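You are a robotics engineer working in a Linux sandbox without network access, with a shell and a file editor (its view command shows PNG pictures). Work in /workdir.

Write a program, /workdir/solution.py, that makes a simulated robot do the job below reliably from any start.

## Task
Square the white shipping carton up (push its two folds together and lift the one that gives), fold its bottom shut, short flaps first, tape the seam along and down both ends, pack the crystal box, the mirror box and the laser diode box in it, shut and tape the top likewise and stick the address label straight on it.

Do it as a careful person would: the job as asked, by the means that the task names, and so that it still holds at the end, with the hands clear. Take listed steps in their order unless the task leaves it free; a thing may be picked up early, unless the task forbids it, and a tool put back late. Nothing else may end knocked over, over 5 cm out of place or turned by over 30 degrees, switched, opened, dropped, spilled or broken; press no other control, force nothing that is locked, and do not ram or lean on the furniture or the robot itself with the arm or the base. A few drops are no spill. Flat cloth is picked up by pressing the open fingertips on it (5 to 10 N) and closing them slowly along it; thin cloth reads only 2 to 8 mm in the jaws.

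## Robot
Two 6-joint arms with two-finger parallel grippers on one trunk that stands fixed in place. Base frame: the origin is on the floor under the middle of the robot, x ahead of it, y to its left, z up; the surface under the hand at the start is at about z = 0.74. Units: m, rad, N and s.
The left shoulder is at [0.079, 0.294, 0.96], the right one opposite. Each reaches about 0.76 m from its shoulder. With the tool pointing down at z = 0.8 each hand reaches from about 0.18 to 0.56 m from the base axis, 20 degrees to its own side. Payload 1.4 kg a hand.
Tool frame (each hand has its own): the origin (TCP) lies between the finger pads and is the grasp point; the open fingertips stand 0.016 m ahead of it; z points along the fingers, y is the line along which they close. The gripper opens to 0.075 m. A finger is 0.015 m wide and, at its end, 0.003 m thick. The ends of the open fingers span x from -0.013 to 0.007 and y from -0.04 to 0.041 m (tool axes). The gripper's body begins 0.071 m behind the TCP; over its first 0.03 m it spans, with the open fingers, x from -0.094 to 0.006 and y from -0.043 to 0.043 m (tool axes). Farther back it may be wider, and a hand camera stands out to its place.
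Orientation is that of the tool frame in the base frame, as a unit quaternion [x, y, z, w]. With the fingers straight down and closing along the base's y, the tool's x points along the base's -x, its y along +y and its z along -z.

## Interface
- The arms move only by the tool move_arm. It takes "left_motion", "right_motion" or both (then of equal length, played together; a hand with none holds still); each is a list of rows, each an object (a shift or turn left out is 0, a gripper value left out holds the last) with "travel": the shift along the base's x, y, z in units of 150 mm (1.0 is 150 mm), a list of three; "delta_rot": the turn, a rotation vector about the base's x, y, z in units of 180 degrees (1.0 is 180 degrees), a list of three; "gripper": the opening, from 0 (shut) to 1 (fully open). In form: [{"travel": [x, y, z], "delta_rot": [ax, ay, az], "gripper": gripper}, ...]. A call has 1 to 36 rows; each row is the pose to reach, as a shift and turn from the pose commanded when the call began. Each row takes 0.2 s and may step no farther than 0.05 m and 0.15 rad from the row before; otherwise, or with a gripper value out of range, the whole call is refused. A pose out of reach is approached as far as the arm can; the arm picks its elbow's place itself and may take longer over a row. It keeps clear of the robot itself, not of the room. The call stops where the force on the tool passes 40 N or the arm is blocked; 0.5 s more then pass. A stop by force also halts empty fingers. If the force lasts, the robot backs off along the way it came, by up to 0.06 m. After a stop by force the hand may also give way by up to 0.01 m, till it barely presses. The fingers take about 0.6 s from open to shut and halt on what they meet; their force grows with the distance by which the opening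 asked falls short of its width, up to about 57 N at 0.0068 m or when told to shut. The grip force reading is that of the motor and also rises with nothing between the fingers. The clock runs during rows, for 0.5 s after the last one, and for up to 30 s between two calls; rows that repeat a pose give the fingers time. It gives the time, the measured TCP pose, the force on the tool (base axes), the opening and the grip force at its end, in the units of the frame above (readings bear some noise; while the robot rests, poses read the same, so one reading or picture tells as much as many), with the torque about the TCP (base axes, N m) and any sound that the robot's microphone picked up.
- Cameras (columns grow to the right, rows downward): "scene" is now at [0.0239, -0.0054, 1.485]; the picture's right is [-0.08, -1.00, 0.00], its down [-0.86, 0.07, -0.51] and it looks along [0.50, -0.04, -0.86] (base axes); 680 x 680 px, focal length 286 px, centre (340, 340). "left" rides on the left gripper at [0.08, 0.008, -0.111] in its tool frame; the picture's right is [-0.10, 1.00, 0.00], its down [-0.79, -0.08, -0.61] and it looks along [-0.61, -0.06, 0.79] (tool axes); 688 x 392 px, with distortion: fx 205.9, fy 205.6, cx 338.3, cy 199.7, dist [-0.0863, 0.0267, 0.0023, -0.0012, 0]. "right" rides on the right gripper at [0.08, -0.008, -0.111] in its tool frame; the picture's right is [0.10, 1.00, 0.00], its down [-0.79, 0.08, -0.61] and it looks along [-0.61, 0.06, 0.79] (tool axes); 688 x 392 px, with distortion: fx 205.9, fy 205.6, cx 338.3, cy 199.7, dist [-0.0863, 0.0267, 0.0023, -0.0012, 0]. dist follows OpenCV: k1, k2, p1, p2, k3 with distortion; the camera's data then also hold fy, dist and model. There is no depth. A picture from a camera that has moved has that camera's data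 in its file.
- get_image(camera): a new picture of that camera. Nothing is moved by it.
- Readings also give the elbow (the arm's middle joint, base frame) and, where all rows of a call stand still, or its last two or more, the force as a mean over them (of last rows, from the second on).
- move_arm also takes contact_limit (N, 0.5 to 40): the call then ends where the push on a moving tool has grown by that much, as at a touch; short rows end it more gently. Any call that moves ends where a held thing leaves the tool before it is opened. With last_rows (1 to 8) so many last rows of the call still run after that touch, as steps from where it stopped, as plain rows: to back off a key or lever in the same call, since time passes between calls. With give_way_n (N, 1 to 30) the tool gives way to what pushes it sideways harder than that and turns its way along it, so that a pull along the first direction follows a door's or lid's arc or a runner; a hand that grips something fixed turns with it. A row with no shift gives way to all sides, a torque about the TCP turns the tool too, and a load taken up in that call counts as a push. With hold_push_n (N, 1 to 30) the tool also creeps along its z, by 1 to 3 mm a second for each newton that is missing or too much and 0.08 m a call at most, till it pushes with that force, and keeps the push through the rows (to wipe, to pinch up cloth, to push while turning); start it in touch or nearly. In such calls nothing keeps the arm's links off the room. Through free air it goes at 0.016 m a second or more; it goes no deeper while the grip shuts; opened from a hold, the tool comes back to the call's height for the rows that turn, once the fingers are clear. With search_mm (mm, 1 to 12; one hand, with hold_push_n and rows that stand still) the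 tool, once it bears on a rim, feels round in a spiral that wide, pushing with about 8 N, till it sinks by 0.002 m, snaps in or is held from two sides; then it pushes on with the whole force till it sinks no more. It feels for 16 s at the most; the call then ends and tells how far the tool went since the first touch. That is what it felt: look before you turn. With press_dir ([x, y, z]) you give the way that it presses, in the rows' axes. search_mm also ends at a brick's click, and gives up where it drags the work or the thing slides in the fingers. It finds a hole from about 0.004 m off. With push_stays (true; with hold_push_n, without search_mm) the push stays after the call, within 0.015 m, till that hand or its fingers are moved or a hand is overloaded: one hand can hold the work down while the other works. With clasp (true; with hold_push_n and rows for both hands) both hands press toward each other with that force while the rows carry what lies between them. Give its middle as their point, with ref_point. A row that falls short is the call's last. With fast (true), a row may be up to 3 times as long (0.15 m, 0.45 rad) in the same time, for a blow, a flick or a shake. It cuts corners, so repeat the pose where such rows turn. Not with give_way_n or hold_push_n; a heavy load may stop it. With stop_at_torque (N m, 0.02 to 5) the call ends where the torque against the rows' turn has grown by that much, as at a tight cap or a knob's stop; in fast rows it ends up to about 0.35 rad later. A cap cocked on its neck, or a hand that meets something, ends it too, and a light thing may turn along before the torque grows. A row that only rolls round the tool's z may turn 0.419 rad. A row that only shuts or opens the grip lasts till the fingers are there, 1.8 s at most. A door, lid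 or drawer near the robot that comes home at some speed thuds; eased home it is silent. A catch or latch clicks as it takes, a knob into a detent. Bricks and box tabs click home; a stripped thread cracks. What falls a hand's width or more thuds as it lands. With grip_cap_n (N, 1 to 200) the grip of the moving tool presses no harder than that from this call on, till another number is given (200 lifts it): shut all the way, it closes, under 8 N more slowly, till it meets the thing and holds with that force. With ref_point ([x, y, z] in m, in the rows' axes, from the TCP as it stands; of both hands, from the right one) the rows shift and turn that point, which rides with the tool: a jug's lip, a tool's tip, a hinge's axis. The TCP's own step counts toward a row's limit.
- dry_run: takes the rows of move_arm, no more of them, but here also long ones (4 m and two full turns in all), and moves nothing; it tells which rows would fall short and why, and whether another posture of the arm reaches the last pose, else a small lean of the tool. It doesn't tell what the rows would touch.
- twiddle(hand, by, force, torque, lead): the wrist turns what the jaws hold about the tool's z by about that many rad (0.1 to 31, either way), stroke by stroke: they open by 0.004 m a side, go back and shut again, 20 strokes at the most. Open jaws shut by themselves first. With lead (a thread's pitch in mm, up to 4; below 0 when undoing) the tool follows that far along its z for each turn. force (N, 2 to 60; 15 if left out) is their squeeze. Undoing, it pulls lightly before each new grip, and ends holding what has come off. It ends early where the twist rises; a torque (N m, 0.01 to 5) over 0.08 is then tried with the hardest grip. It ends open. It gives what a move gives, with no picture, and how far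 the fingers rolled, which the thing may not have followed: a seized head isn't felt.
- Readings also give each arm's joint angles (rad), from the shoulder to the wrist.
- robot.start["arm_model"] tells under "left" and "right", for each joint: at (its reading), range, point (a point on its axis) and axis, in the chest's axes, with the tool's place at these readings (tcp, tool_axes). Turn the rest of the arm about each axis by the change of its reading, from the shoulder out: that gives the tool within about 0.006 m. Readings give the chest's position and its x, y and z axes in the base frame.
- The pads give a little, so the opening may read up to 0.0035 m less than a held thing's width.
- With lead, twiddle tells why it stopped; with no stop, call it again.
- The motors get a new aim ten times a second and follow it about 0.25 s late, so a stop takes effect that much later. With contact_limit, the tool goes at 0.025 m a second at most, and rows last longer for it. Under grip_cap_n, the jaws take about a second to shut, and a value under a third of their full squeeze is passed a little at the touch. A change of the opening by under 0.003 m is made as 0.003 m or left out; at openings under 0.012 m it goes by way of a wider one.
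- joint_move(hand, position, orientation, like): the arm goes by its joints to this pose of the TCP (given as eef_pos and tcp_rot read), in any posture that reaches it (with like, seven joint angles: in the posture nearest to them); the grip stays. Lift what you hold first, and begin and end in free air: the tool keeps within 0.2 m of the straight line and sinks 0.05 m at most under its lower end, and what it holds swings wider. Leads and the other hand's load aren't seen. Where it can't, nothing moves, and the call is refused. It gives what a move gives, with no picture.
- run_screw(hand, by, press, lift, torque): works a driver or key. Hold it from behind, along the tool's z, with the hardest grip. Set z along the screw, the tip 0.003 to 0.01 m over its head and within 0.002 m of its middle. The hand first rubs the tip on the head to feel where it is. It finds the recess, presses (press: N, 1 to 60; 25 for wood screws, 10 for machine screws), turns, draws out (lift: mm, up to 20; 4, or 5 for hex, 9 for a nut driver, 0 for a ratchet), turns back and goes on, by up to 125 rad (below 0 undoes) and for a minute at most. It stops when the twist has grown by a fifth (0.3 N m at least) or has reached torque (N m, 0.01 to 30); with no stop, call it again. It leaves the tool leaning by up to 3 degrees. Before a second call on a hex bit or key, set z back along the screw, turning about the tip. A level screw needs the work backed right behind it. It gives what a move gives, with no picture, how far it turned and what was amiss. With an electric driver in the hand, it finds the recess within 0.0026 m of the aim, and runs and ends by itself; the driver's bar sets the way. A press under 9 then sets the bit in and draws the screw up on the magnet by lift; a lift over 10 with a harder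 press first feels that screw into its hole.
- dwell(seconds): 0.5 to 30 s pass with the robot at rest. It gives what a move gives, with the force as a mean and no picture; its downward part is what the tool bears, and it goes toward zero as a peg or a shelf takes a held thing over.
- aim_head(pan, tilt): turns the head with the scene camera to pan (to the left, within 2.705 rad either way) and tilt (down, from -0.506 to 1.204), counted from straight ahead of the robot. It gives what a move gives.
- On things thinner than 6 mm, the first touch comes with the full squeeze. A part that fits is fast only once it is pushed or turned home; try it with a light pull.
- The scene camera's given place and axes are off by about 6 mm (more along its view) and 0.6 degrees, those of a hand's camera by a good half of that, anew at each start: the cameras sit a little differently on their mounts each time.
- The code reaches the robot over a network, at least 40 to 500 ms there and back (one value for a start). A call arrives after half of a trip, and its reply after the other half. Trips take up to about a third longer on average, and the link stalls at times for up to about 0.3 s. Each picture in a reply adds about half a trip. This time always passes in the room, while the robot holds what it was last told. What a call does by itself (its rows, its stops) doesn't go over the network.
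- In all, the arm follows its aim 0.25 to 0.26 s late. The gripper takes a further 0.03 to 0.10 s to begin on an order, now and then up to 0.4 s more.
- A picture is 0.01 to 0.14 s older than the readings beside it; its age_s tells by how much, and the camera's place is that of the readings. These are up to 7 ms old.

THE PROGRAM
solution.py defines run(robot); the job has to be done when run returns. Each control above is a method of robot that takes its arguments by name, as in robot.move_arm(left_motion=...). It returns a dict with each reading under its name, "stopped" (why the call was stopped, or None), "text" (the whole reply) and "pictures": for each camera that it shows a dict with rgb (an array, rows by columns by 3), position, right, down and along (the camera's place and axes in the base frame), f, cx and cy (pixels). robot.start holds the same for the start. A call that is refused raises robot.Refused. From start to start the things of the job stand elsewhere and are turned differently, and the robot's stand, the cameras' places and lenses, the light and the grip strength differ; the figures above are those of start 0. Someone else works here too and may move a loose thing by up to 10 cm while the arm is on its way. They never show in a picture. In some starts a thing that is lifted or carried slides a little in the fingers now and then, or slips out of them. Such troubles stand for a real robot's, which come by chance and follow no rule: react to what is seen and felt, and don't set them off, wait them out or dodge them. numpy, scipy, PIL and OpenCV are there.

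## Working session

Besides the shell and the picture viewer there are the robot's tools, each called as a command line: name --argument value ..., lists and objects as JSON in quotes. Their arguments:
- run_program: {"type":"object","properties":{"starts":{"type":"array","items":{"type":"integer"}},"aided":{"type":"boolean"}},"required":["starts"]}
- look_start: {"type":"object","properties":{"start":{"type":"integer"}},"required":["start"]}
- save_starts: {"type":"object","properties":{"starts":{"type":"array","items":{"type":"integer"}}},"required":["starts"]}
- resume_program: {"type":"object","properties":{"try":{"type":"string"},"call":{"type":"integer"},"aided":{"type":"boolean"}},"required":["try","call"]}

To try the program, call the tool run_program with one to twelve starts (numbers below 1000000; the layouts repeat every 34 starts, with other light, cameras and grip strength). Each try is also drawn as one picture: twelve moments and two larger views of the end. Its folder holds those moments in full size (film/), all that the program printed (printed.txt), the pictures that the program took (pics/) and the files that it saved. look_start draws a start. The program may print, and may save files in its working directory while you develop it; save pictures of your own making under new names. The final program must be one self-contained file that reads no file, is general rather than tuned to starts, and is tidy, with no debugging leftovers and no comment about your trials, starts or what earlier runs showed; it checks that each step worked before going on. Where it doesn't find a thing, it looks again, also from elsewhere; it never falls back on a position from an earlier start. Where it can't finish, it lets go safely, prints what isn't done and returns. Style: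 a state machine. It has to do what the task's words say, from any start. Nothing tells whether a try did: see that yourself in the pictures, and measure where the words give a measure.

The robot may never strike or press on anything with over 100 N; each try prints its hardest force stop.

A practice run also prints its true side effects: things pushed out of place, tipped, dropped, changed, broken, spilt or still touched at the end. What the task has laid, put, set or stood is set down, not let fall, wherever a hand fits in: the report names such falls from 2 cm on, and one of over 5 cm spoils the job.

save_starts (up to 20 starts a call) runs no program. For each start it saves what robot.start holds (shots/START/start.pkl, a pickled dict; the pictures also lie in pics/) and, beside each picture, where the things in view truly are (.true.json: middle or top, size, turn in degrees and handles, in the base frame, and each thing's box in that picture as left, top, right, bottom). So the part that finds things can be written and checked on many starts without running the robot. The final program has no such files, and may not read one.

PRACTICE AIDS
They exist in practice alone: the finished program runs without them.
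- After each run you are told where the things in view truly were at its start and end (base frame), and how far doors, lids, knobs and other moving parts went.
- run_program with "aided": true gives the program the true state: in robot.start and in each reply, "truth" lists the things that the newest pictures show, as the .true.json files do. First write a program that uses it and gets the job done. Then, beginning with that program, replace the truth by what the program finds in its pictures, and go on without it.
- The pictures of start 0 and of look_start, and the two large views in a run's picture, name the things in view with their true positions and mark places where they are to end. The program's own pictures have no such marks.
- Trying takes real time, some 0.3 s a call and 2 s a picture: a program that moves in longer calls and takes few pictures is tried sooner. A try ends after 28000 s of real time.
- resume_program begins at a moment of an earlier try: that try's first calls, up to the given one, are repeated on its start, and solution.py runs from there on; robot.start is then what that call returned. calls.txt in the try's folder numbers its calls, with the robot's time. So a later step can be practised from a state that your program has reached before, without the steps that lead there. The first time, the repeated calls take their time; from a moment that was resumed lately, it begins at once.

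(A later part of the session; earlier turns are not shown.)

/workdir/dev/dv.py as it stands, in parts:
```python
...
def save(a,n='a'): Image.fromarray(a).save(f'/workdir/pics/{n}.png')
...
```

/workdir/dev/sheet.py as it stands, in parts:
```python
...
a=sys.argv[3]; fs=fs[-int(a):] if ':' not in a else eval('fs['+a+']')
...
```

View /workdir/runs/043_start20/film.png

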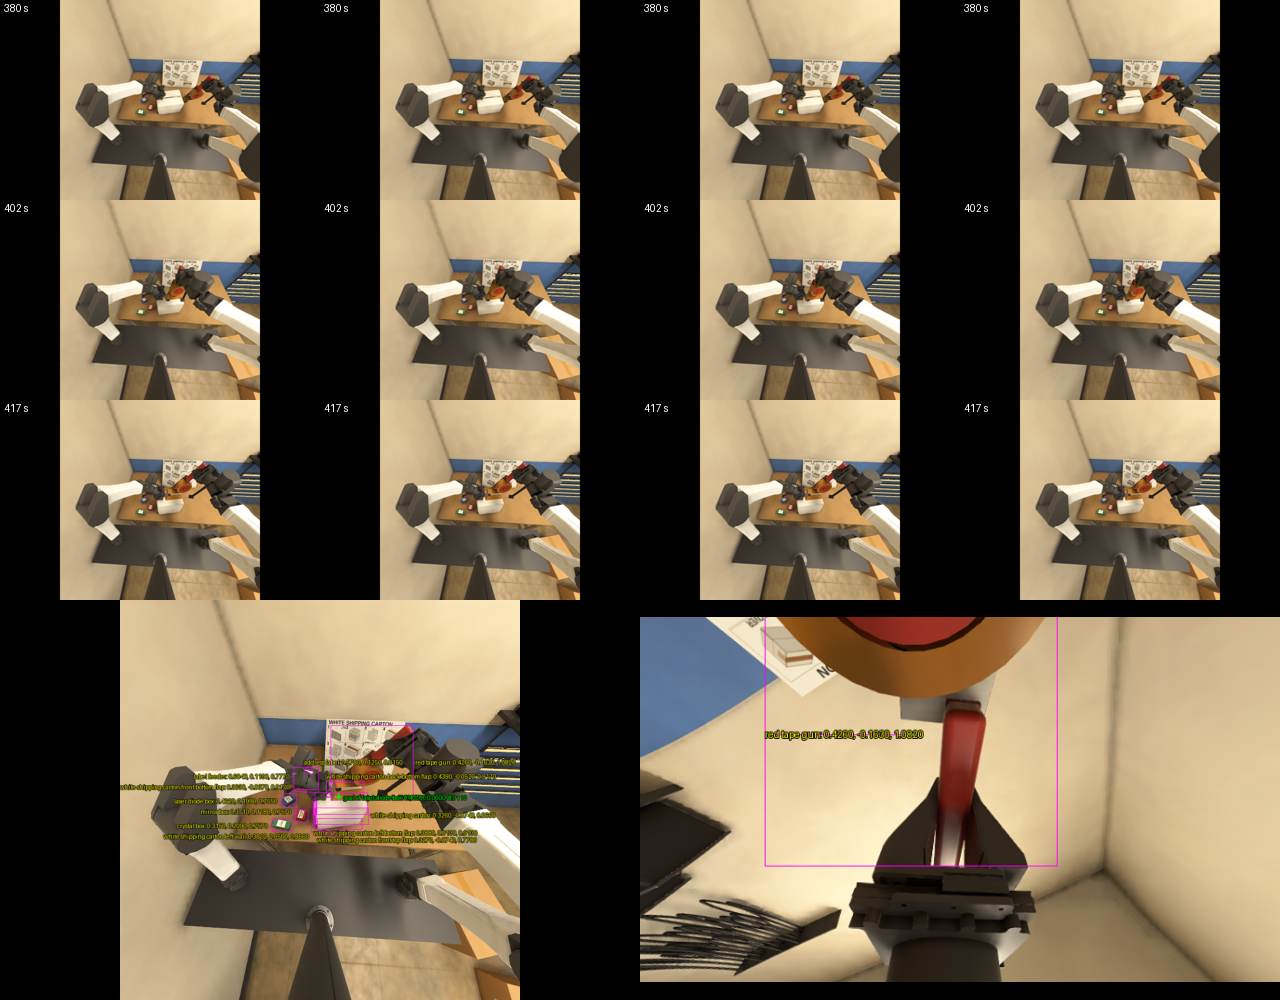

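```bash
cd /workdir; cat dev/sheet.py; for r in 040 041 042 043 044 045 046; do echo $r; ls runs/${r}_start20/pics | grep png | tr '\n' ' '; echo; done; python3 - <<'E'
from PIL import Image
fs=['runs/043_start20/pics/229_left.png','runs/043_start20/pics/237_left.png','runs/045_start20/pics/286_right.png','runs/045_start20/pics/288_right.png']
import glob
fs=sorted(glob.glob('runs/04[56]_start20/pics/28*_*t.png'))
print(fs)
W=Image.new('RGB',(1376,392*((len(fs)+1)//2)))
for i,f in enumerate(fs): W.paste(Image.open(f),(688*(i%2),392*(i//2)))
W.save('/tmp/a.png')
E
```

```text
import sys,glob,os
from PIL import Image, ImageDraw
# sheet.py run pattern lastN [cols] [crop] [scale]
runs=sorted(glob.glob('/workdir/runs/*'),key=lambda d:int(os.path.basename(d).split('_')[0]))
run=runs[-1] if sys.argv[1]=='last' else [r for r in runs if os.path.basename(r).startswith(sys.argv[1])][-1]
fs=[]
for p in sys.argv[2].split(','): fs+=glob.glob(run+'/pics/*'+p+'.png')
fs=sorted(set(fs),key=lambda f:int(os.path.basename(f).split('_')[0]))
a=sys.argv[3]; fs=fs[-int(a):] if ':' not in a else eval('fs['+a+']')
cols=int(sys.argv[4]) if len(sys.argv)>4 else 3
crop=eval(sys.argv[5]) if len(sys.argv)>5 and sys.argv[5]!='-' else (180,180,560,450)
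sc=float(sys.argv[6]) if len(sys.argv)>6 else 1
w,h=int((crop[2]-crop[0])*sc),int((crop[3]-crop[1])*sc)
W=Image.new('RGB',(w*cols,h*((len(fs)+cols-1)//cols)))
for i,f in enumerate(fs):
    im=Image.open(f)
    if 'scene' in f: im=im.crop(crop)
    else: im=im.rotate(180); cw=min(688,int(392*w/h)); im=im.crop((344-cw//2,0,344+cw//2,392))
    im=im.resize((w,h),Image.LANCZOS); ImageDraw.Draw(im).text((3,3),os.path.basename(f)[:-4],fill=(255,0,255)); W.paste(im,((i%cols)*w,(i//cols)*h))
W.save('/workdir/pics/a.png'); print(run,len(fs),W.size)
040
216_right.png 217_scene.png 225_left.png 229_left.png 233_left.png 234_scene.png 237_left.png 238_scene.png 240_left.png 241_scene.png 
041
242_scene.png 244_right.png 246_right.png 247_scene.png 
042
216_right.png 217_scene.png 220_left.png 223_left.png 225_left.png 229_left.png 230_scene.png 232_left.png 233_scene.png 
043
216_right.png 217_scene.png 223_left.png 225_left.png 228_left.png 231_left.png 232_scene.png 237_left.png 239_left.png 240_scene.png 
044
241_scene.png 242_scene.png 246_scene.png 249_left.png 253_left.png 254_scene.png 257_left.png 260_left.png 261_scene.png 264_left.png 266_left.png 268_left.png 269_scene.png 271_left.png 272_scene.png 
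045
242_scene.png 243_scene.png 247_scene.png 251_left.png 255_left.png 256_scene.png 259_left.png 262_left.png 263_scene.png 266_left.png 268_left.png 270_left.png 271_scene.png 273_left.png 274_scene.png 
046
277_scene.png 280_scene.png 282_left.png 284_left.png 286_right.png 288_right.png 
['runs/046_start20/pics/282_left.png', 'runs/046_start20/pics/284_left.png', 'runs/046_start20/pics/286_right.png', 'runs/046_start20/pics/288_right.png']
```

View /tmp/a.png

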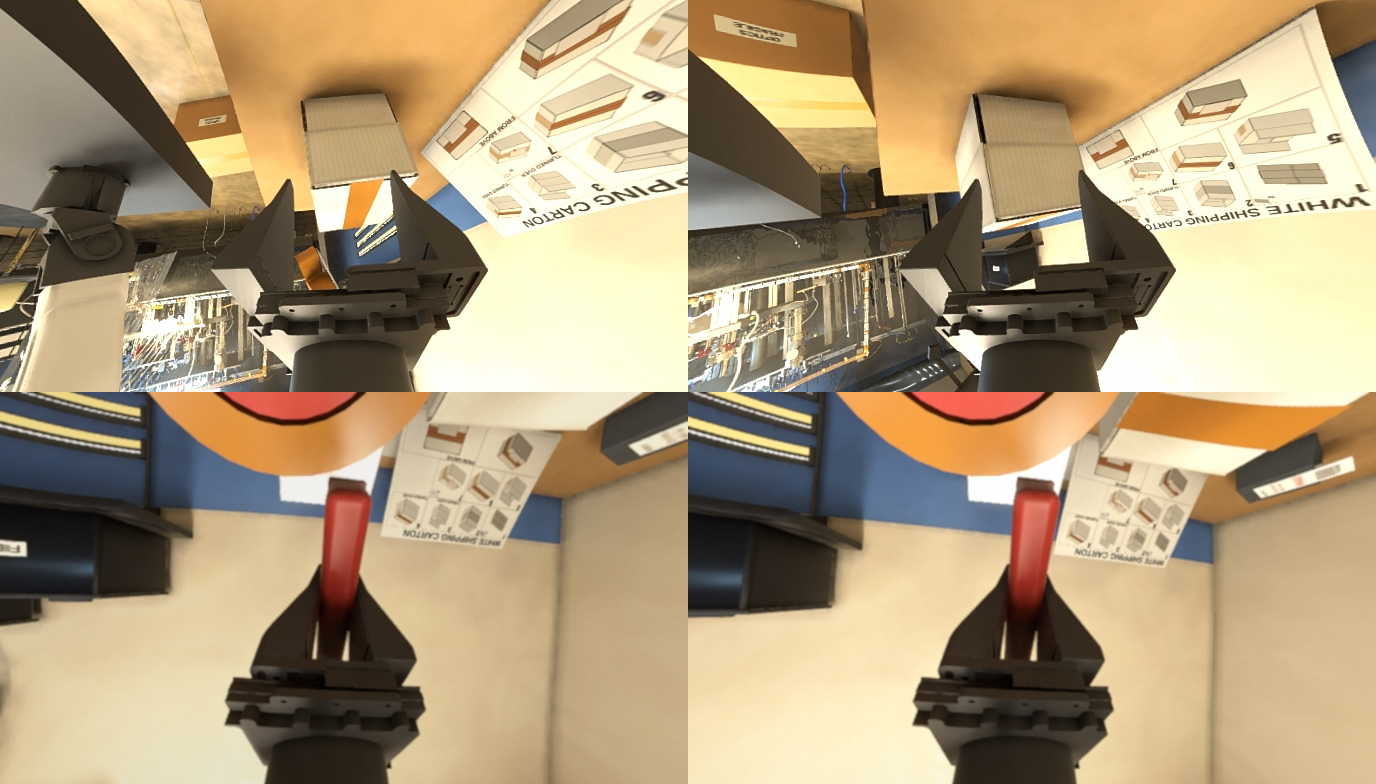

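```bash
cd /workdir; cat runs/045_start20/printed.txt | cut -c1-150 | tail -32; sed -n '/^def run/,$p' runs/045_start20/solution.py | cut -c1-330; python3 dev/sheet.py 045 left,scene 2:14 4 "(230,190,530,415)" 1.15
```

```text
0.0 0.06 95 0 0 [ 7.  6. 69.] [ 2. -2.  0.] [-1.4 -1.1 -6.1]  C[0.326, -0.074, 0.866] 
[ 0.43039516 -0.2709963   0.919     ] [-0.05233596  0.99862953  0.        ]
0.03 0.05 90 0 0 [10. 32. 60.] [ 0. -2.  0.] [ 0.9 -1.2 -2.6]  C[0.354, -0.275, 0.866] 
0.03 0.029 90 5 0 [-5. 29. 26.] [-0.  1.  0.] [ 0.8 -0.3  2.8]  C[0.354, -0.276, 0.866] 
0.05 0.029 75 5 0 [-5. 45. 25.] [-1.  1. -0.] [ 0.3 -2.1  0.6] rip C[0.354, -0.276, 0.866] 
0.08 0.028 60 5 0 [-7. 76. 23.] [-0.  1. -1.] [-2.  -3.5  0. ] rip C[0.354, -0.276, 0.866] 
0.1 0.025 50 5 0 [-6. 98. 20.] [ 0.  1. -1.] [-0.7 -2.4  0.9] rip C[0.354, -0.276, 0.866] 
0.115 0.02 40 4 0 [ -5. 112.  17.] [-0.  1. -1.] [-1.3 -1.6  0.5] rip C[0.354, -0.276, 0.866] 
0.125 0.0 30 1 0 [ -2. 115.  15.] [-3.  0. -1.] [-1.3 -2.   0.1]  C[0.354, -0.276, 0.866] 
0.125 -0.02 25 0 0 [ -0. 111.  12.] [-6.  0. -0.] [-0.1 -0.8  1. ]  C[0.354, -0.276, 0.866] 
0.125 -0.045 20 0 0 [ -0. 109.   8.] [-11.   0.  -0.] [-0.8 -1.8  2.7]  C[0.354, -0.276, 0.866] 
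0.135 -0.045 35 0 0 [ -0. 107.  10.] [-12.  -0.  -0.] [1.2 2.5 2.9]  C[0.354, -0.276, 0.866] 
0.14 -0.045 50 0 0 [  6. 106.  12.] [-10.  -2.  -1.] [-0.7 -0.4  5.6] rip C[0.354, -0.276, 0.866] 
0.15 -0.045 65 0 0 [ 31. 167.  17.] [ 4. -8.  1.] [0.6 4.2 5.5] rip C[0.354, -0.233, 0.892] 
0.16 -0.045 80 0 0 [  7. 169. -38.] [ 2. -1.  0.] [ 1.9  2.7 -3. ] snap C[0.372, -0.369, 0.866] 
0.2 0.05 80 0 0 [  5. 208.  56.] [ 2. -1.  0.] [-1.2 -2.3 -6.2]  C[0.372, -0.369, 0.866] 
def run(robot):
    b=Bot(robot); b.verbose=False; M,C,T,G=setup(b)
    G(.0,.06,95)
    L=lambda y,z:(C+M@[0,y,z],M@ori(-90,60),.075)
    b.move(left=[L(.11,.06),L(.18,.03),L(.17,-.07),L(.125,-.07)],v=.02)
    d=np.array([.05,-.2,0])
    b.move(left=[(b.cmd['left'][0]+d,rot(Z,-8)@b.cmd['left'][1])],right=[(b.cmd['right'][0]+d,)],v=.008)
    M,C,T,G=setup(b); print(C,T)
    G(.03,.05,90); G(.03,.029,90,5)
    b.move(left=[(b.cmd['left'][0]+[0,.08,.0],),([.62,.1,.86],ori(-75,60),.075)]); b.look('left')
    G(.05,.029,75,5); G(.08,.028,60,5); G(.1,.025,50,5); b.look('left'); b.look('scene'); G(.115,.02,40,4); G(.125,.0,30,1); b.look('left'); G(.125,-.02,25,0); G(.125,-.045,20,0); b.look('left'); b.look('scene')
    G(.135,-.045,35); G(.14,-.045,50); b.look('left'); G(.15,-.045,65); b.look('left'); G(.16,-.045,80); b.look('left'); b.look('scene'); G(.2,.05,80); b.look('left'); b.look('scene')
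/workdir/runs/045_start20 12 (1380, 774)
```

View /workdir/pics/a.png

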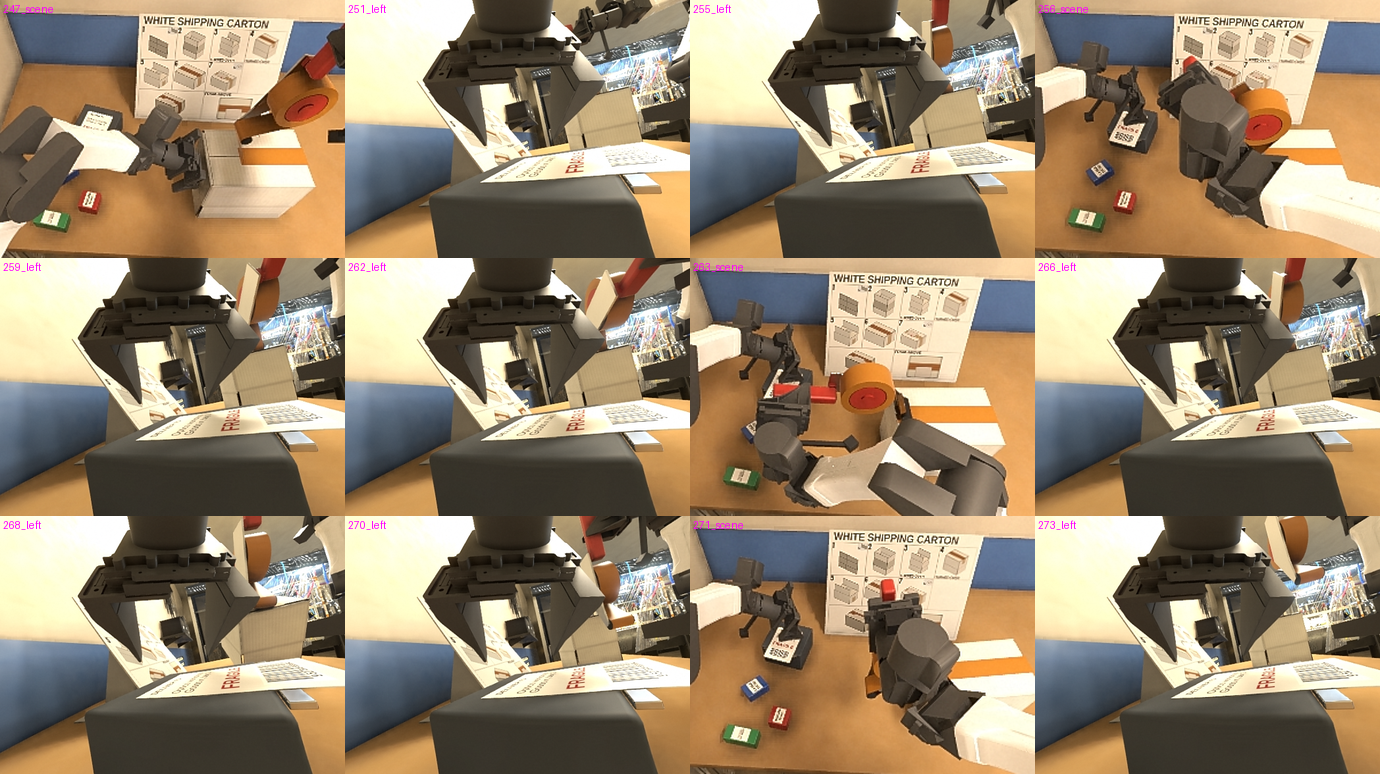

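```bash
cd /workdir; cat runs/044_start20/printed.txt | cut -c1-150 | tail -32; sed -n '/^def run/,$p' runs/044_start20/solution.py | cut -c1-430; python3 dev/sheet.py 044 left,scene 2:14 4 "(230,190,530,415)" 1.15
```

```text
0.02 0.06 95 0 0 [ 6. 28. 68.] [ 2. -1.  0.] [-1.5 -2.2 -6.3]  C[0.326, -0.074, 0.866] 
0.02 0.029 90 2 0 [-3. 20. 28.] [0. 1. 0.] [-0.4 -0.7 -1.5]  C[0.326, -0.074, 0.866] 
[ 0.40109448 -0.06240311  0.919     ]
!! 433.9 0.02,0.029,90 ['right hand out of reach, approached as far as the arm can: row 20 (row 20: the arm would meet the other arm; short by 0.005 m
0.02 0.029 90 5 0 [ -46. -108.  -19.] [-15.  11. -12.] [  5.  -13.5  -4.1] snap C[0.326, -0.074, 0.866] 
!! reach  left 14 17 [0.56  0.152 0.894] None
!! 434.9  ['left hand out of reach, approached as far as the arm can: row 1 (row 1: the arm would meet the other arm; short by 0.028 m and 0.0 rad)']
!! 436.4 0.05,0.029,75 ['right hand out of reach, approached as far as the arm can: row 1 (row 1: the arm would meet the other arm; short by 0.008 m a
0.05 0.029 75 5 0 [ -46. -106.  -19.] [ -0.  10. -13.] [  5.  -13.4  -4.3]  C[0.325, -0.072, 0.866] 
!! 437.5 0.08,0.028,60 ['right hand out of reach, approached as far as the arm can: row 1 (row 1: the arm would meet the other arm; short by 0.008 m a
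0.08 0.028 60 5 0 [ -46. -106.  -19.] [ 15.   8. -15.] [  4.1 -12.1  -5.5]  C[0.325, -0.072, 0.866] 
!! 438.5 0.1,0.025,50 ['right hand out of reach, approached as far as the arm can: row 1 (row 1: the arm would meet the other arm; short by 0.008 m an
0.1 0.025 50 5 0 [ -46. -106.  -19.] [ 25.   6. -15.] [  4.9 -12.4  -5.2]  C[0.325, -0.072, 0.866] 
!! 440.5 0.115,0.02,40 ['right hand out of reach, approached as far as the arm can: row 1 (row 1: the arm would meet the other arm; short by 0.008 m a
0.115 0.02 40 4 0 [ -46. -106.  -19.] [ 35.   5. -16.] [  4.9 -12.1  -4.5]  C[0.325, -0.072, 0.866] 
!! 441.5 0.125,0.0,30 ['right hand out of reach, approached as far as the arm can: row 1 (row 1: the arm would meet the other arm; short by 0.008 m an
0.125 0.0 30 1 0 [ -46. -106.  -19.] [ 44.   4. -16.] [  4.7 -11.2  -5.3]  C[0.325, -0.072, 0.866] 
!! 443.1 0.125,-0.02,25 ['right hand out of reach, approached as far as the arm can: row 1 (row 1: the arm would meet the other arm; short by 0.008 m 
0.125 -0.02 25 0 0 [ -46. -105.  -19.] [ 49.   3. -17.] [  5.1 -12.2  -5.2]  C[0.325, -0.072, 0.866] 
!! 444.1 0.125,-0.045,20 ['right hand out of reach, approached as far as the arm can: row 1 (row 1: the arm would meet the other arm; short by 0.008 m
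0.125 -0.045 20 0 0 [ -46. -105.  -19.] [ 54.   2. -17.] [  4.9 -11.   -4.6]  C[0.325, -0.072, 0.866] 
!! 446.0 0.135,-0.045,35 ['right hand out of reach, approached as far as the arm can: row 1 (row 1: the arm would meet the other arm; short by 0.008 m
0.135 -0.045 35 0 0 [ -46. -105.  -19.] [ 39.   4. -16.] [  4.4 -11.4  -4.4]  C[0.325, -0.072, 0.866] 
!! 447.1 0.14,-0.045,50 ['right hand out of reach, approached as far as the arm can: row 1 (row 1: the arm would meet the other arm; short by 0.008 m 
0.14 -0.045 50 0 0 [ -46. -105.  -19.] [ 25.   6. -15.] [  5.1 -11.6  -4.3]  C[0.325, -0.072, 0.866] 
!! 448.6 0.15,-0.045,65 ['right hand out of reach, approached as far as the arm can: row 1 (row 1: the arm would meet the other arm; short by 0.008 m 
0.15 -0.045 65 0 0 [ -46. -105.  -19.] [ 10.   8. -14.] [  4.8 -11.2  -4.1]  C[0.325, -0.072, 0.866] 
!! 450.0 0.16,-0.045,80 ['right hand out of reach, approached as far as the arm can: row 1 (row 1: the arm would meet the other arm; short by 0.008 m 
0.16 -0.045 80 0 0 [ -46. -105.  -19.] [ -5.  10. -13.] [  4.2 -12.4  -4.8]  C[0.325, -0.071, 0.866] 
!! 451.9 0.2,0.05,80 ['right hand out of reach, approached as far as the arm can: row 1 (row 1: the arm would meet the other arm; short by 0.008 m and
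0.2 0.05 80 0 0 [ -46. -105.  -19.] [ -5.  10. -13.] [  4.  -11.9  -4.5]  C[0.325, -0.071, 0.866] 
def run(robot):
    b=Bot(robot); b.verbose=False; M,C,T,G=setup(b)
    G(.02,.06,95); G(.02,.029,90,2)
    d=np.array([.04,-.16,0])
    b.move(left=[(b.cmd['left'][0]+d,)],right=[(b.cmd['right'][0]+d,)],v=.008)
    M,C,T,G=setup(b); print(C)
    G(.02,.029,90,5)
    b.move(left=[(b.cmd['left'][0]+[0,.05,.08],),([.50,.2,.93],ori(-90,60),.075),([.60,.12,.87],ori(-100,55),.075)]); b.look('left')
    G(.05,.029,75,5); G(.08,.028,60,5); G(.1,.025,50,5); b.look('left'); b.look('scene'); G(.115,.02,40,4); G(.125,.0,30,1); b.look('left'); G(.125,-.02,25,0); G(.125,-.045,20,0); b.look('left'); b.look('scene')
    G(.135,-.045,35); G(.14,-.045,50); b.look('left'); G(.15,-.045,65); b.look('left'); G(.16,-.045,80); b.look('left'); b.look('scene'); G(.2,.05,80); b.look('left'); b.look('scene')
/workdir/runs/044_start20 12 (1380, 774)
```

View /workdir/pics/a.png

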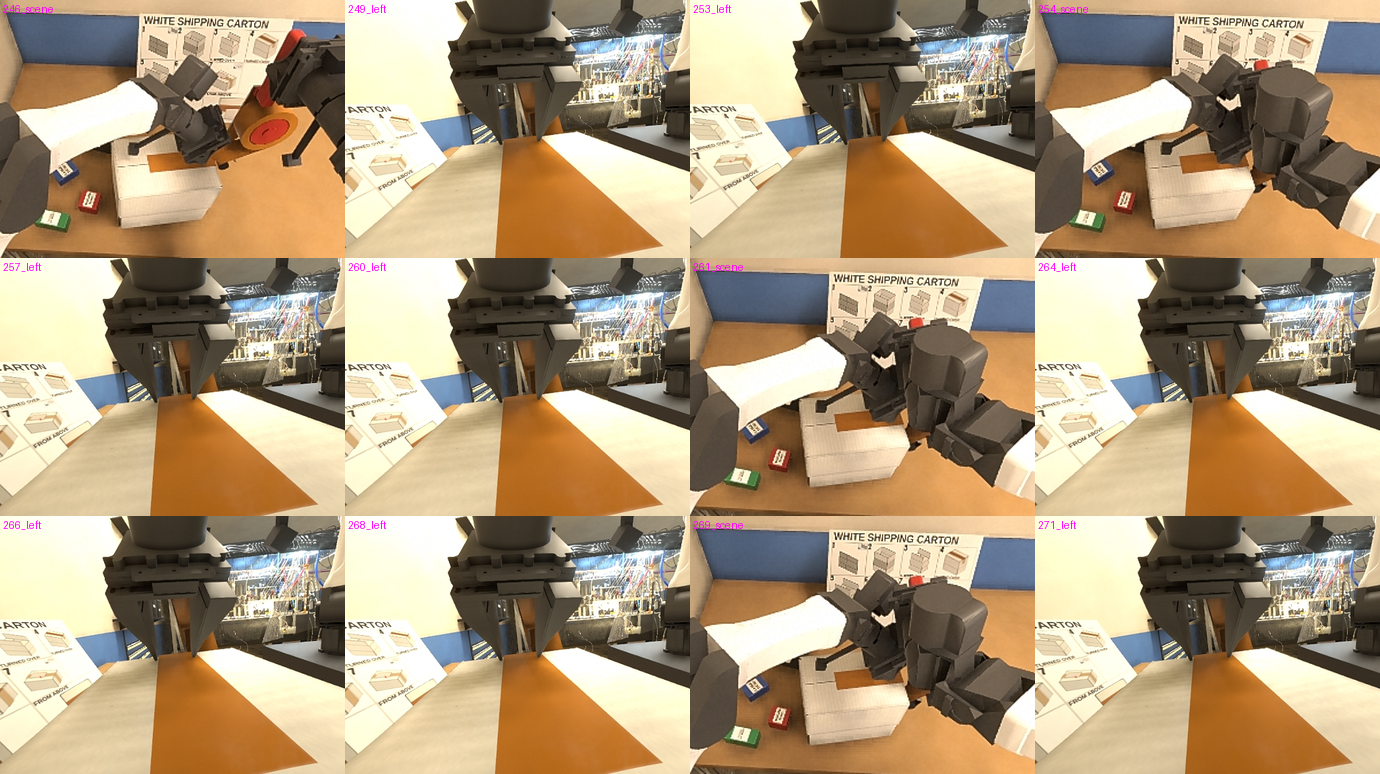

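```bash
cd /workdir; for r in 040 047 048; do echo "## $r"; cat runs/${r}_start20/printed.txt | cut -c1-130 | tail -22; sed -n '/^def run/,$p' runs/${r}_start20/solution.py | cut -c1-500 | tail -8; done
```

```text
## 040
-0.13 -0.06 108 [  -4. -134.  -61.] [ 1.1 -1.4 -3. ] [-0.06, -0.01, 0.05]  []
-0.09 -0.06 108 [   3. -125.  -67.] [ 1.8 -2.6 -3.6] [-0.55, -0.16, 0.06]  []
-0.08 -0.06 108 [   5. -123.  -68.] [ 2.3 -3.8 -3.9] [-0.66, -0.14, 0.1]  []
-0.08 -0.02 108 [  -0. -122.  -39.] [ 0.7 -3.3 -6.5] [-0.64, -0.14, 0.01]  []
-0.085 0.02 108 [   1. -122.    2.] [ 0.6 -2.5 -6.4] [-0.59, -0.17, 0.0]  []
-0.1 0.04 108 [   2. -112.   34.] [-1.1  0.5 -4.8] [-0.05, -0.05, -0.06]  []
-0.09 0.045 105 [ -1. -99.  36.] [ 0.9 -0.8 -4.6] [0.04, -0.08, 0.04]  []
-0.08 0.02 100 [ 11. -86.  33.] [ 1.6 -1.   0.8] [0.13, 0.14, 0.07]  []
-0.07 -0.02 95 [ 32. -74.  29.] [-1.1  0.2  2.7] [0.19, 0.24, 0.0]  []
-0.05 -0.03 90 [ 39. -54.  29.] [ 0.2 -1.3  1.4] [0.13, -0.03, 0.07]  []
-0.02 -0.03 85 [ 39. -24.  29.] [ 1.7 -0.6  2. ] [0.06, -0.13, 0.07]  []
0 -0.03 85 [38. -3. 29.] [-0.3 -1.6  1.9] [0.07, -0.05, 0.04]  []
0 0.03 85 [ 10. -20.  35.] [-1.  -2.5 -5.7] [0.17, -0.03, 0.0]  []
0 0.08 85 [ 11. -20.  85.] [-1.5 -2.1 -7.6] [0.18, -0.01, 0.0]  []
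-0.1 0.08 100 [   1. -109.   72.] [ 1.5  1.4 -1.5] [-0.02, 0.06, -0.09]  []
    p,R=b.pose('right'); pc,Rc=b.cmd['right']; dp=pc-p; dR=Rc@R.T
    def G(y,z,e,**k):
        p,R,_=tool(C+y*T+z*Z,T,e); b.go('right',p+dp,dR@R,v=.008,w=.05,tag=f'{y},{z},{e}',**k)
        p,R=b.pose('right'); print(y,z,e,np.round(M.T@(p+R@TG.T@(ROLLER-[GX,0,-.004])-C)*1e3),b.force('right'),b.r['right_moment'],b.r.get('sounds',''),[k for k in b.r if not k.startswith(('left','right','chest','head','time','text','pict','truth','stopped'))])
    G(-.13,-.06,108); G(-.09,-.06,108); G(-.08,-.06,108)
    G(-.08,-.02,108); G(-.085,.02,108); G(-.1,.04,108); G(-.09,.045,105); b.look('left')
    G(-.08,.02,100); G(-.07,-.02,95); G(-.05,-.03,90); b.look('left'); G(-.02,-.03,85); G(0,-.03,85); b.look('left'); b.look('scene')
    G(0,.03,85); G(0,.08,85); b.look('left'); b.look('scene'); G(-.1,.08,100); b.look('left'); b.look('scene')
## 047
-0.125 -0.05 110 0 -5 [  -1. -110.  -24.] [ 3. -0. -1.] [ 1.5 -5.5 -2.5]  C[0.368, -0.359, 0.881] 
-0.125 -0.04 110 0 -5 [  -3. -107.  -19.] [ 3.  0. -1.] [ 1.3 -5.5 -3.8]  C[0.367, -0.356, 0.883] 
-0.125 -0.05 110 0 -7 [ -4. -92. -14.] [ 6.  0. -0.] [ 1.6 -7.8 -1.9]  C[0.365, -0.343, 0.89] y
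-0.125 -0.04 110 0 -7 [ -5. -91. -11.] [ 7.  0. -0.] [ 2.1 -7.4 -3.6]  C[0.365, -0.343, 0.89] y
-0.125 -0.05 130 0 -4 [  -2. -101.  -20.] [ 5.  1. -0.] [-0.5  0.4 -3.4]  C[0.369, -0.35, 0.887] y
-0.125 -0.04 130 0 -4 [  -3. -100.  -14.] [ 5.  2. -0.] [ 1.8 -4.5 -3.6]  C[0.368, -0.349, 0.889] 
-0.125 -0.05 130 0 -7 [ -6. -93.  -4.] [ 8.  2. -0.] [ 4.1 -9.8 -3. ]  C[0.367, -0.344, 0.893] 
-0.125 -0.04 130 0 -7 [ -7. -91.   2.] [ 9.  2. -0.] [ 1.6 -5.5 -3.6]  C[0.367, -0.344, 0.893] 
-0.125 -0.05 150 0 -4 [  -5. -105.  -16.] [5. 2. 1.] [-1.7  2.2 -2.8]  C[0.37, -0.354, 0.887] y
-0.125 -0.04 150 0 -4 [  -5. -105.  -10.] [5. 2. 1.] [ 2.4 -4.6 -6.3]  C[0.37, -0.355, 0.886] y
-0.125 -0.05 150 0 -7 [-15. -92.   6.] [10.  4.  3.] [-1.7 -0.8 -0.8]  C[0.361, -0.346, 0.893] 
-0.125 -0.04 150 0 -7 [-15. -92.  10.] [11.  4.  3.] [ 0.6 -4.1 -3.7]  C[0.362, -0.346, 0.894] 
-0.125 -0.05 170 0 -7 [ -20. -101.  -15.] [4. 3. 5.] [-1.2  0.2 -2.1]  C[0.361, -0.351, 0.888] 
-0.125 -0.04 170 0 -7 [ -20. -101.  -13.] [4. 3. 5.] [ 2.8 -7.1 -5.2]  C[0.361, -0.351, 0.888] 
-0.125 -0.02 170 0 -7 [ -22. -100.    3.] [3. 3. 6.] [-2.2  0.7 -1.6]  C[0.36, -0.354, 0.888] y
-0.125 0 170 0 -7 [-27. -97.  21.] [3. 3. 7.] [-0.4 -1.6 -5.2]  C[0.36, -0.355, 0.889] y
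-0.12 0.008 170 3 -4.8999999999999995 [ -12. -107.  -15.] [-7.  1.  3.] [ 3.4 -5.7 -4.2]  C[0.363, -0.358, 0.885] 
-0.11 0.0125 110 5 -1 [  -1. -122.   -2.] [-2.  1. -2.] [ 0.8 -2.3 -4.6]  C[0.37, -0.369, 0.87] y-
-0.08 0.0125 100 5 0 [   2. -123.    4.] [-6.  0. -4.] [ 2.  -4.  -3.3]  C[0.371, -0.369, 0.872] 
-0.08 0.06 100 0 0 [ 14. -96.  73.] [-3. -2. -2.] [-1.2  0.2 -6.8] snap C[0.373, -0.371, 0.866] 
!! reach  right 6 12 [ 0.431 -0.572  1.114] None
!! 547.8  ['right hand out of reach, approached as far as the arm can: row 7 (row 7: joint 4 at its end (1 is at the shoulder); sh
    L=lambda y,z:(C+M@[0,y,z],M@ori(-90,70),.075)
    b.move(left=[L(.17,0),L(.17,-.05),L(.128,-.05)],v=.02)
    G(-.18,.05,110,v=.02); G(-.16,-.05,110,v=.02); b.look('left')
    for e,f in ((110,3),(110,5),(110,7),(130,4),(130,7),(150,4),(150,7),(170,7)):
        G(-.125,-.05,e,0,-f); G(-.125,-.04,e,0,-f)
        if b.r.get('heard'): break
    G(-.125,-.02,e,0,-f); G(-.125,0,e,0,-f); G(-.12,.008,e,3,-f*.7); G(-.11,.0125,110,5,-1); G(-.08,.0125,100,5); G(-.08,.06,100); b.look('scene')
    b.move(right=[([.40,-.62,1.03],ori(45,25))]); b.look('right')
## 048
!! reach  right 1 10 [ 0.396 -0.594  1.082] [-0.91436628  0.6220202   0.67102305  1.58020074  0.77539495 -1.22946298]
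!! 549.6  ['right hand out of reach, approached as far as the arm can: row 3 (row 3: joint 4 at its end (1 is at the shoulder); sh
!! reach  right 0 6 [ 0.391 -0.597  1.055] [-0.90289056  0.6337182   0.7343016   1.58037362  0.70964965 -1.33491684]
!! 551.3  ['right hand out of reach, approached as far as the arm can: row 2 (row 2: joint 4 at its end (1 is at the shoulder); sh
def run(robot):
    b=Bot(robot); b.verbose=False
    b.move(right=[([.36,-.62,1.04],ori(20,35)),([.33,-.62,.97],ori(45,10))]); b.look('right')
    b.move(right=[([.36,-.63,.93],ori(45,15))]); b.look('right')
```

```bash
cd /workdir; for r in 042 046 049 050; do echo "## $r"; cat runs/${r}_start20/printed.txt | cut -c1-110 | tail -14; done; sed -n '/^def run/,$p' runs/049_start20/solution.py | cut -c1-400 | tail -8; ls runs/04[789]_start20/pics runs/05[0-3]_start20/pics | tr '\n' ' ' | sed 's/[0-9]*_[a-z]*\.json//g'
```

```text
## 042
-0.16 0.06 100 0 0 [  11. -160.   72.] [-0. -3.  0.] [ 0.1 -1.5 -5.2] []
-0.09 0.06 90 0 0 [ 11. -85.  73.] [ 1. -3.  0.] [ 0.5  0.  -4.5] []
-0.09 0.029 90 3 0 [ -2. -89.  29.] [-0.  1.  0.] [-0.1 -0.7  0.1] []
-0.09 0.029 90 8 0 [ -6. -92.  25.] [-1.  2.  0.] [ 0.3 -1.2  2.2] ['heard']
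!! 400.0 -0.09,0.029,90 stopped in row 18 (right hand): the arm was blocked; the commanded pose is now the mea
-0.09 0.029 90 14 0 [ -4. -85.  32.] [1. 1. 1.] [-0.2 -0.3  0.5] ['heard', 'stops so far']
!! 405.2 -0.06,0.029,90 stopped in row 17 (right hand): the arm was blocked; the commanded pose is now the mea
-0.06 0.029 90 14 0 [ -6. -78.  30.] [-3.  1. -1.] [ 0.1 -0.8  0. ] ['stops so far']
!! 409.8 -0.02,0.029,90 stopped in row 16 (right hand): the arm was blocked; the commanded pose is now the mea
-0.02 0.029 90 14 0 [ -7. -66.  31.] [-7.  1. -3.] [-0.3 -0.4 -0.8] ['heard', 'stops so far']
-0.02 0.07 90 0 0 [  1. -19.  70.] [ 0. -1.  1.] [ 1.1  0.7 -2.8] ['stops so far']
## 046
!! reach  right 2 13 [ 0.429 -0.606  1.166] None
!! 486.6  ["right hand out of reach, approached as far as the arm can: row 3 (row 3: the arm can't take that p
!! reach  right 0 9 [ 0.424 -0.591  1.137] None
!! 488.4  ['right hand out of reach, approached as far as the arm can: row 2 (row 2: joint 4 at its end (1 is 
## 049
-0.04 0.0125 90 1 0 [  6. -36.  19.] [ 1. -1. -0.] [ 0.8  0.7 -2.1]  C[0.326, -0.074, 0.866] 
-0.04 0.0125 90 2 0 [  6. -37.  18.] [ 1. -1.  0.] [ 0.3  1.3 -0.9]  C[0.326, -0.074, 0.866] 
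-0.04 0.0125 90 3 0 [  4. -36.  18.] [ 0. -1.  0.] [-0.9 -3.1 -3.6]  C[0.326, -0.074, 0.866] 
-0.04 0.0125 90 3.5 0 [  4. -36.  17.] [ 1. -1.  0.] [1.  0.2 0.2]  C[0.326, -0.074, 0.866] 
-0.04 0.0125 90 4 0 [  1. -39.  13.] [ 0.  0. -0.] [0.5 0.7 1.9] rip C[0.326, -0.074, 0.866] 
-0.03 0.0125 90 5 0 [ -2. -35.  13.] [-1.  1. -0.] [-1.6 -0.9  2.5]  C[0.326, -0.074, 0.866] 
-0.01 0.02 100 0 0 [ 9. -3. 30.] [ 1. -2.  0.] [ 0.6  1.3 -3.3] rip C[0.326, -0.074, 0.866] 
0.01 0.022 110 0 0 [ 9. 17. 35.] [ 1. -2.  0.] [ 1.7  0.2 -3. ]  C[0.326, -0.074, 0.866] 
0.02 0.022 120 0 0 [ 7. 27. 36.] [ 2. -2.  0.] [ 1.7  1.  -2.7]  C[0.326, -0.074, 0.866] 
0.02 0.022 128 0 0 [ 5. 27. 38.] [ 1. -2.  1.] [-0.2 -0.4 -0.8]  C[0.326, -0.074, 0.866] 
0.025 0.022 135 0 0 [17. 30. 61.] [ 1. -7.  1.] [-0.9 -0.4 -1.5]  C[0.325, -0.074, 0.866] 
0.025 0.022 135 3 0 [16. 26. 55.] [-0. -6.  1.] [ 1.4  0.1 -1.7]  C[0.325, -0.074, 0.866] 
0.025 0.03 140 3 0 [17. 22. 60.] [-2. -7.  0.] [ 1.  -0.2  3.3]  C[0.327, -0.074, 0.866] 
0 0.05 110 0 0 [ 8.  6. 64.] [ 2. -2.  0.] [-1.1 -0.3 -4.9]  C[0.325, -0.074, 0.866] 
## 050
0.1 0.02 90 0 0 [ 7. 99. 26.] [-1. -1.  0.] [-2.  -0.2 -6.2]  C[0.372, -0.369, 0.866] 
0.13 0.02 100 0 0 [  8. 130.  30.] [-0. -2.  0.] [-2.2  1.6 -6.4]  C[0.372, -0.369, 0.866] 
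0.15 0.01 115 0 0 [  5. 153.  18.] [-0. -1.  1.] [ 2.7 -2.  -1.6]  C[0.372, -0.369, 0.866] 
0.17 0.01 125 0 0 [  2. 175.  18.] [ 0. -1.  1.] [ 1.9 -2.  -1. ]  C[0.372, -0.369, 0.866] 
0.19 0.01 130 0 0 [  1. 192.  17.] [ 0. -1.  1.] [ 0.2 -0.8 -2.7]  C[0.372, -0.369, 0.866] 
0.21 0.01 130 0 0 [  3. 213.  21.] [ 1. -1.  1.] [ 0.8 -1.7 -3.6]  C[0.372, -0.369, 0.866] 
0.19 -0.04 80 0 0 [  6. 195. -34.] [ 1. -1. -0.] [-0.3 -1.1 -5.3]  C[0.371, -0.369, 0.866] 
0.17 -0.04 80 0 0 [ 11. 176. -28.] [ 1. -2. -0.] [-2.   0.  -4.6]  C[0.371, -0.369, 0.866] 
0.16 -0.04 80 0 0 [ 12. 165. -29.] [ 1. -2. -0.] [ 1.3  0.4 -4.8]  C[0.371, -0.369, 0.866] 
0.15 -0.04 80 0 0 [ 11. 154. -27.] [ 0. -2. -0.] [ 1.   1.1 -4.2]  C[0.371, -0.369, 0.866] 
0.14 -0.04 80 0 0 [ 12. 144. -28.] [ 0. -2. -0.] [-0.2  0.5 -0.7]  C[0.371, -0.369, 0.866] 
0.13 -0.04 80 0 0 [ 12. 134. -27.] [ 0. -2.  0.] [ 1.4  1.7 -3.4]  C[0.372, -0.372, 0.866] 
0.12 -0.04 80 0 0 [ 12. 125. -27.] [ 0. -2.  0.] [ 0.3  1.7 -4. ]  C[0.374, -0.382, 0.866] 
0.11 -0.04 80 0 0 [ 12. 114. -28.] [ 0. -2.  0.] [ 0.7  1.4 -4.2]  C[0.375, -0.392, 0.866] 
    for z in (.03,.05,.06,.07,.08,.09,.1,.12):
        G(-.095,z,90,x=.0)
        if 'snap' in str(b.r.get('heard')): break
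    b.look('left'); G(-.04,.04,90)
    for f in (1,2,3,3.5,4,5,6):
        G(-.04,.0125,90,f)
        if b.r.get('heard'): break
    G(-.03,.0125,90,5);b.look('left'); G(-.01,.02,100);G(.01,.022,110); G(.02,.022,120); G(.02,.022,128); G(.025,.022,135);b.look('left'); G(.025,.022,135,3); G(.025,.03,140,3); b.look('left'); G(0,.05,110); b.look('scene')
runs/047_start20/pics:  290_right.png  292_scene.png  296_left.png  320_scene.png  322_right.png  runs/048_start20/pics:  325_right.png  327_right.png  329_right.png  runs/049_start20/pics:  216_right.png  217_scene.png  231_left.png  240_left.png  248_left.png  255_left.png  258_left.png  260_scene.png  runs/050_start20/pics:  278_scene.png  279_scene.png  290_left.png  291_scene.png  300_left.png  runs/051_start20/pics:  302_left.png  303_scene.png  312_left.png  317_left.png  319_left.png  runs/052_start20/pics:  242_scene.png  245_left.png  246_scene.png  248_left.png  250_left.png  251_scene.png  253_left.png  255_left.png  257_left.png  259_left.png  261_left.png  262_scene.png  runs/053_start20/pics:  291_right.png  293_left.png  295_left.png  299_left.png  301_left.png  303_left.png  305_left.png  307_left.png  308_scene.png 
```

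```bash
cd /workdir; for r in 052 053; do echo "## $r"; cat runs/${r}_start20/printed.txt | cut -c1-110 | tail -18;  sed -n '/^def run/,$p' runs/${r}_start20/solution.py | cut -c1-500 | tail -8; done; python3 dev/sheet.py 052 left,scene 12 4 "(230,190,530,415)" 1.15
```

```text
## 052
!! 432.1  ['left hand out of reach, approached as far as the arm can: row 1 (row 1: joint 4 at its end (1 is a
!! reach  left 0 4 [0.522 0.127 0.937] [-0.54190208  0.66913421  2.38773565 -1.56622759  0.29813029  1.3744105
[436.7]  l: p[0.521, 0.127, 0.937] e[0, 0, 0] a0.2 F[0.0, 0.0, 0.1] g0.0000/22.2  stops so far: 1, the hardest
!! reach  left 2 3 [0.502 0.132 0.945] [-0.55924256  0.60637929  2.47491298 -1.59109104  0.3154148   1.3758709
[438.2]  l: p[0.521, 0.127, 0.937] e[19, -5, -8] a0.2 F[0.5, 0.7, 0.3] g0.0000/22.0  left hand out of reach, a
!! 438.2  ['left hand out of reach, approached as far as the arm can: row 1 (row 1: joint 4 at its end (1 is a
   T: C[0.36, -0.08, 0.866] y-85 t90 w90 bab=90 leb=90 rib=90 frb=90 bat=4 address [0.578, 0.125, 0.815] y-105
!! reach  left 6 7 [0.473 0.14  0.957] [-0.58894515  0.50624031  2.60080584 -1.61637409  0.3436937   1.3806696
[439.8]  l: p[0.521, 0.127, 0.937] e[48, -13, -21] a0.0 F[0.1, 0.2, 0.7] g0.0000/21.6  left hand out of reach,
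!! 439.8  ['left hand out of reach, approached as far as the arm can: row 1 (row 1: joint 4 at its end (1 is a
   T: C[0.36, -0.08, 0.866] y-85 t90 w90 bab=90 leb=90 rib=90 frb=90 bat=4 address [0.578, 0.125, 0.815] y-105
!! reach  left 10 13 [0.448 0.147 0.967] [-0.62071138  0.41233758  2.70470774 -1.6273347   0.37535682  1.38340
[441.2]  l: p[0.522, 0.127, 0.937] e[87, -23, -36] a0.0 F[-0.4, 0.1, 0.7] g0.0000/21.5  left hand out of reach
!! 441.2  ['left hand out of reach, approached as far as the arm can: row 1 (row 1: joint 4 at its end (1 is a
   T: C[0.36, -0.08, 0.866] y-85 t90 w90 bab=90 leb=90 rib=90 frb=90 bat=4 address [0.578, 0.125, 0.815] y-105
[443.9]  l: p[0.434, 0.152, 1.126] e[-1, 1, -11] a1.5 F[-0.4, 0.5, -2.8] g0.0000/21.3  stops so far: 1, the ha
   T: C[0.36, -0.08, 0.866] y-85 t90 w90 bab=90 leb=90 rib=90 frb=90 bat=4 address [0.578, 0.125, 0.815] y-105
{'name': 'address label', 'centre': [0.578, 0.125, 0.815], 'size': [0.076, 0.114, 0.0], 'yaw': -105.0, 'tilt':
    c=np.array(t['centre']); a=t['yaw']+90; d=rot(Z,a)[:,0]; R=ori(a,72,90)
    b.move(left=[(c-.1*d+.06*Z,ori(a,65,90),.04),(c-.095*d+.005*Z,R)]); b.look('left')
    b.track(left=[(c-.08*d+.004*Z,R,.04),(c-.05*d+.003*Z,R,.04)],again=1); b.look('left'); b.look('scene')
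    b.go('left',None,None,0,hold=3,grip_cap_n=20); b.look('left')
    p=b.cmd['left'][0]
    for k in (.02,.05,.09):
        b.go('left',p-k*d+k*.4*Z,v=.008); b.look('left'); tr(b,['address label','label feeder'])
    b.go('left',p-.09*d+.2*Z); b.look('left'); b.look('scene');  tr(b,['address label','label feeder']); print(b.truth['address label'])
## 053
0.0003 None
{'name': 'address label', 'centre': [0.561, 0.132, 0.828], 'size': [0.076, 0.114, 0.0], 'yaw': -107.0, 'tilt':
{'name': 'address label', 'centre': [0.53, 0.14, 0.837], 'size': [0.076, 0.114, 0.0], 'yaw': -107.0, 'tilt': 2
{'name': 'address label', 'centre': [0.522, 0.142, 0.992], 'size': [0.076, 0.114, 0.0], 'yaw': -108.0, 'tilt':
    c=np.array(t['centre']); a=t['yaw']+90; d=rot(Z,a)[:,0]; R=ori(a,70,90)
    b.move(left=[(c-.1*d+.1*Z,ori(a,55,90),.04),(c-.08*d+.01*Z,R)]); b.look('left')
    b.track(left=[(c-.07*d+.007*Z,R,.04),(c-.05*d+.003*Z,R,.04)],again=1); b.look('left')
    b.go('left',None,None,0,hold=3,grip_cap_n=20); b.look('left'); print(b.gap('left'),b.r.get('heard'))
    p=b.cmd['left'][0]
    for k in (.02,.05):
        b.go('left',p-k*d+k*.6*Z,ori(a,66,90),v=.008); b.look('left'); print(b.truth['address label'],b.r.get('heard'),b.force('left'))
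    b.go('left',p-.05*d+.2*Z); b.look('left'); b.look('scene');  print(b.truth['address label'])
/workdir/runs/052_start20 12 (1380, 774)
```

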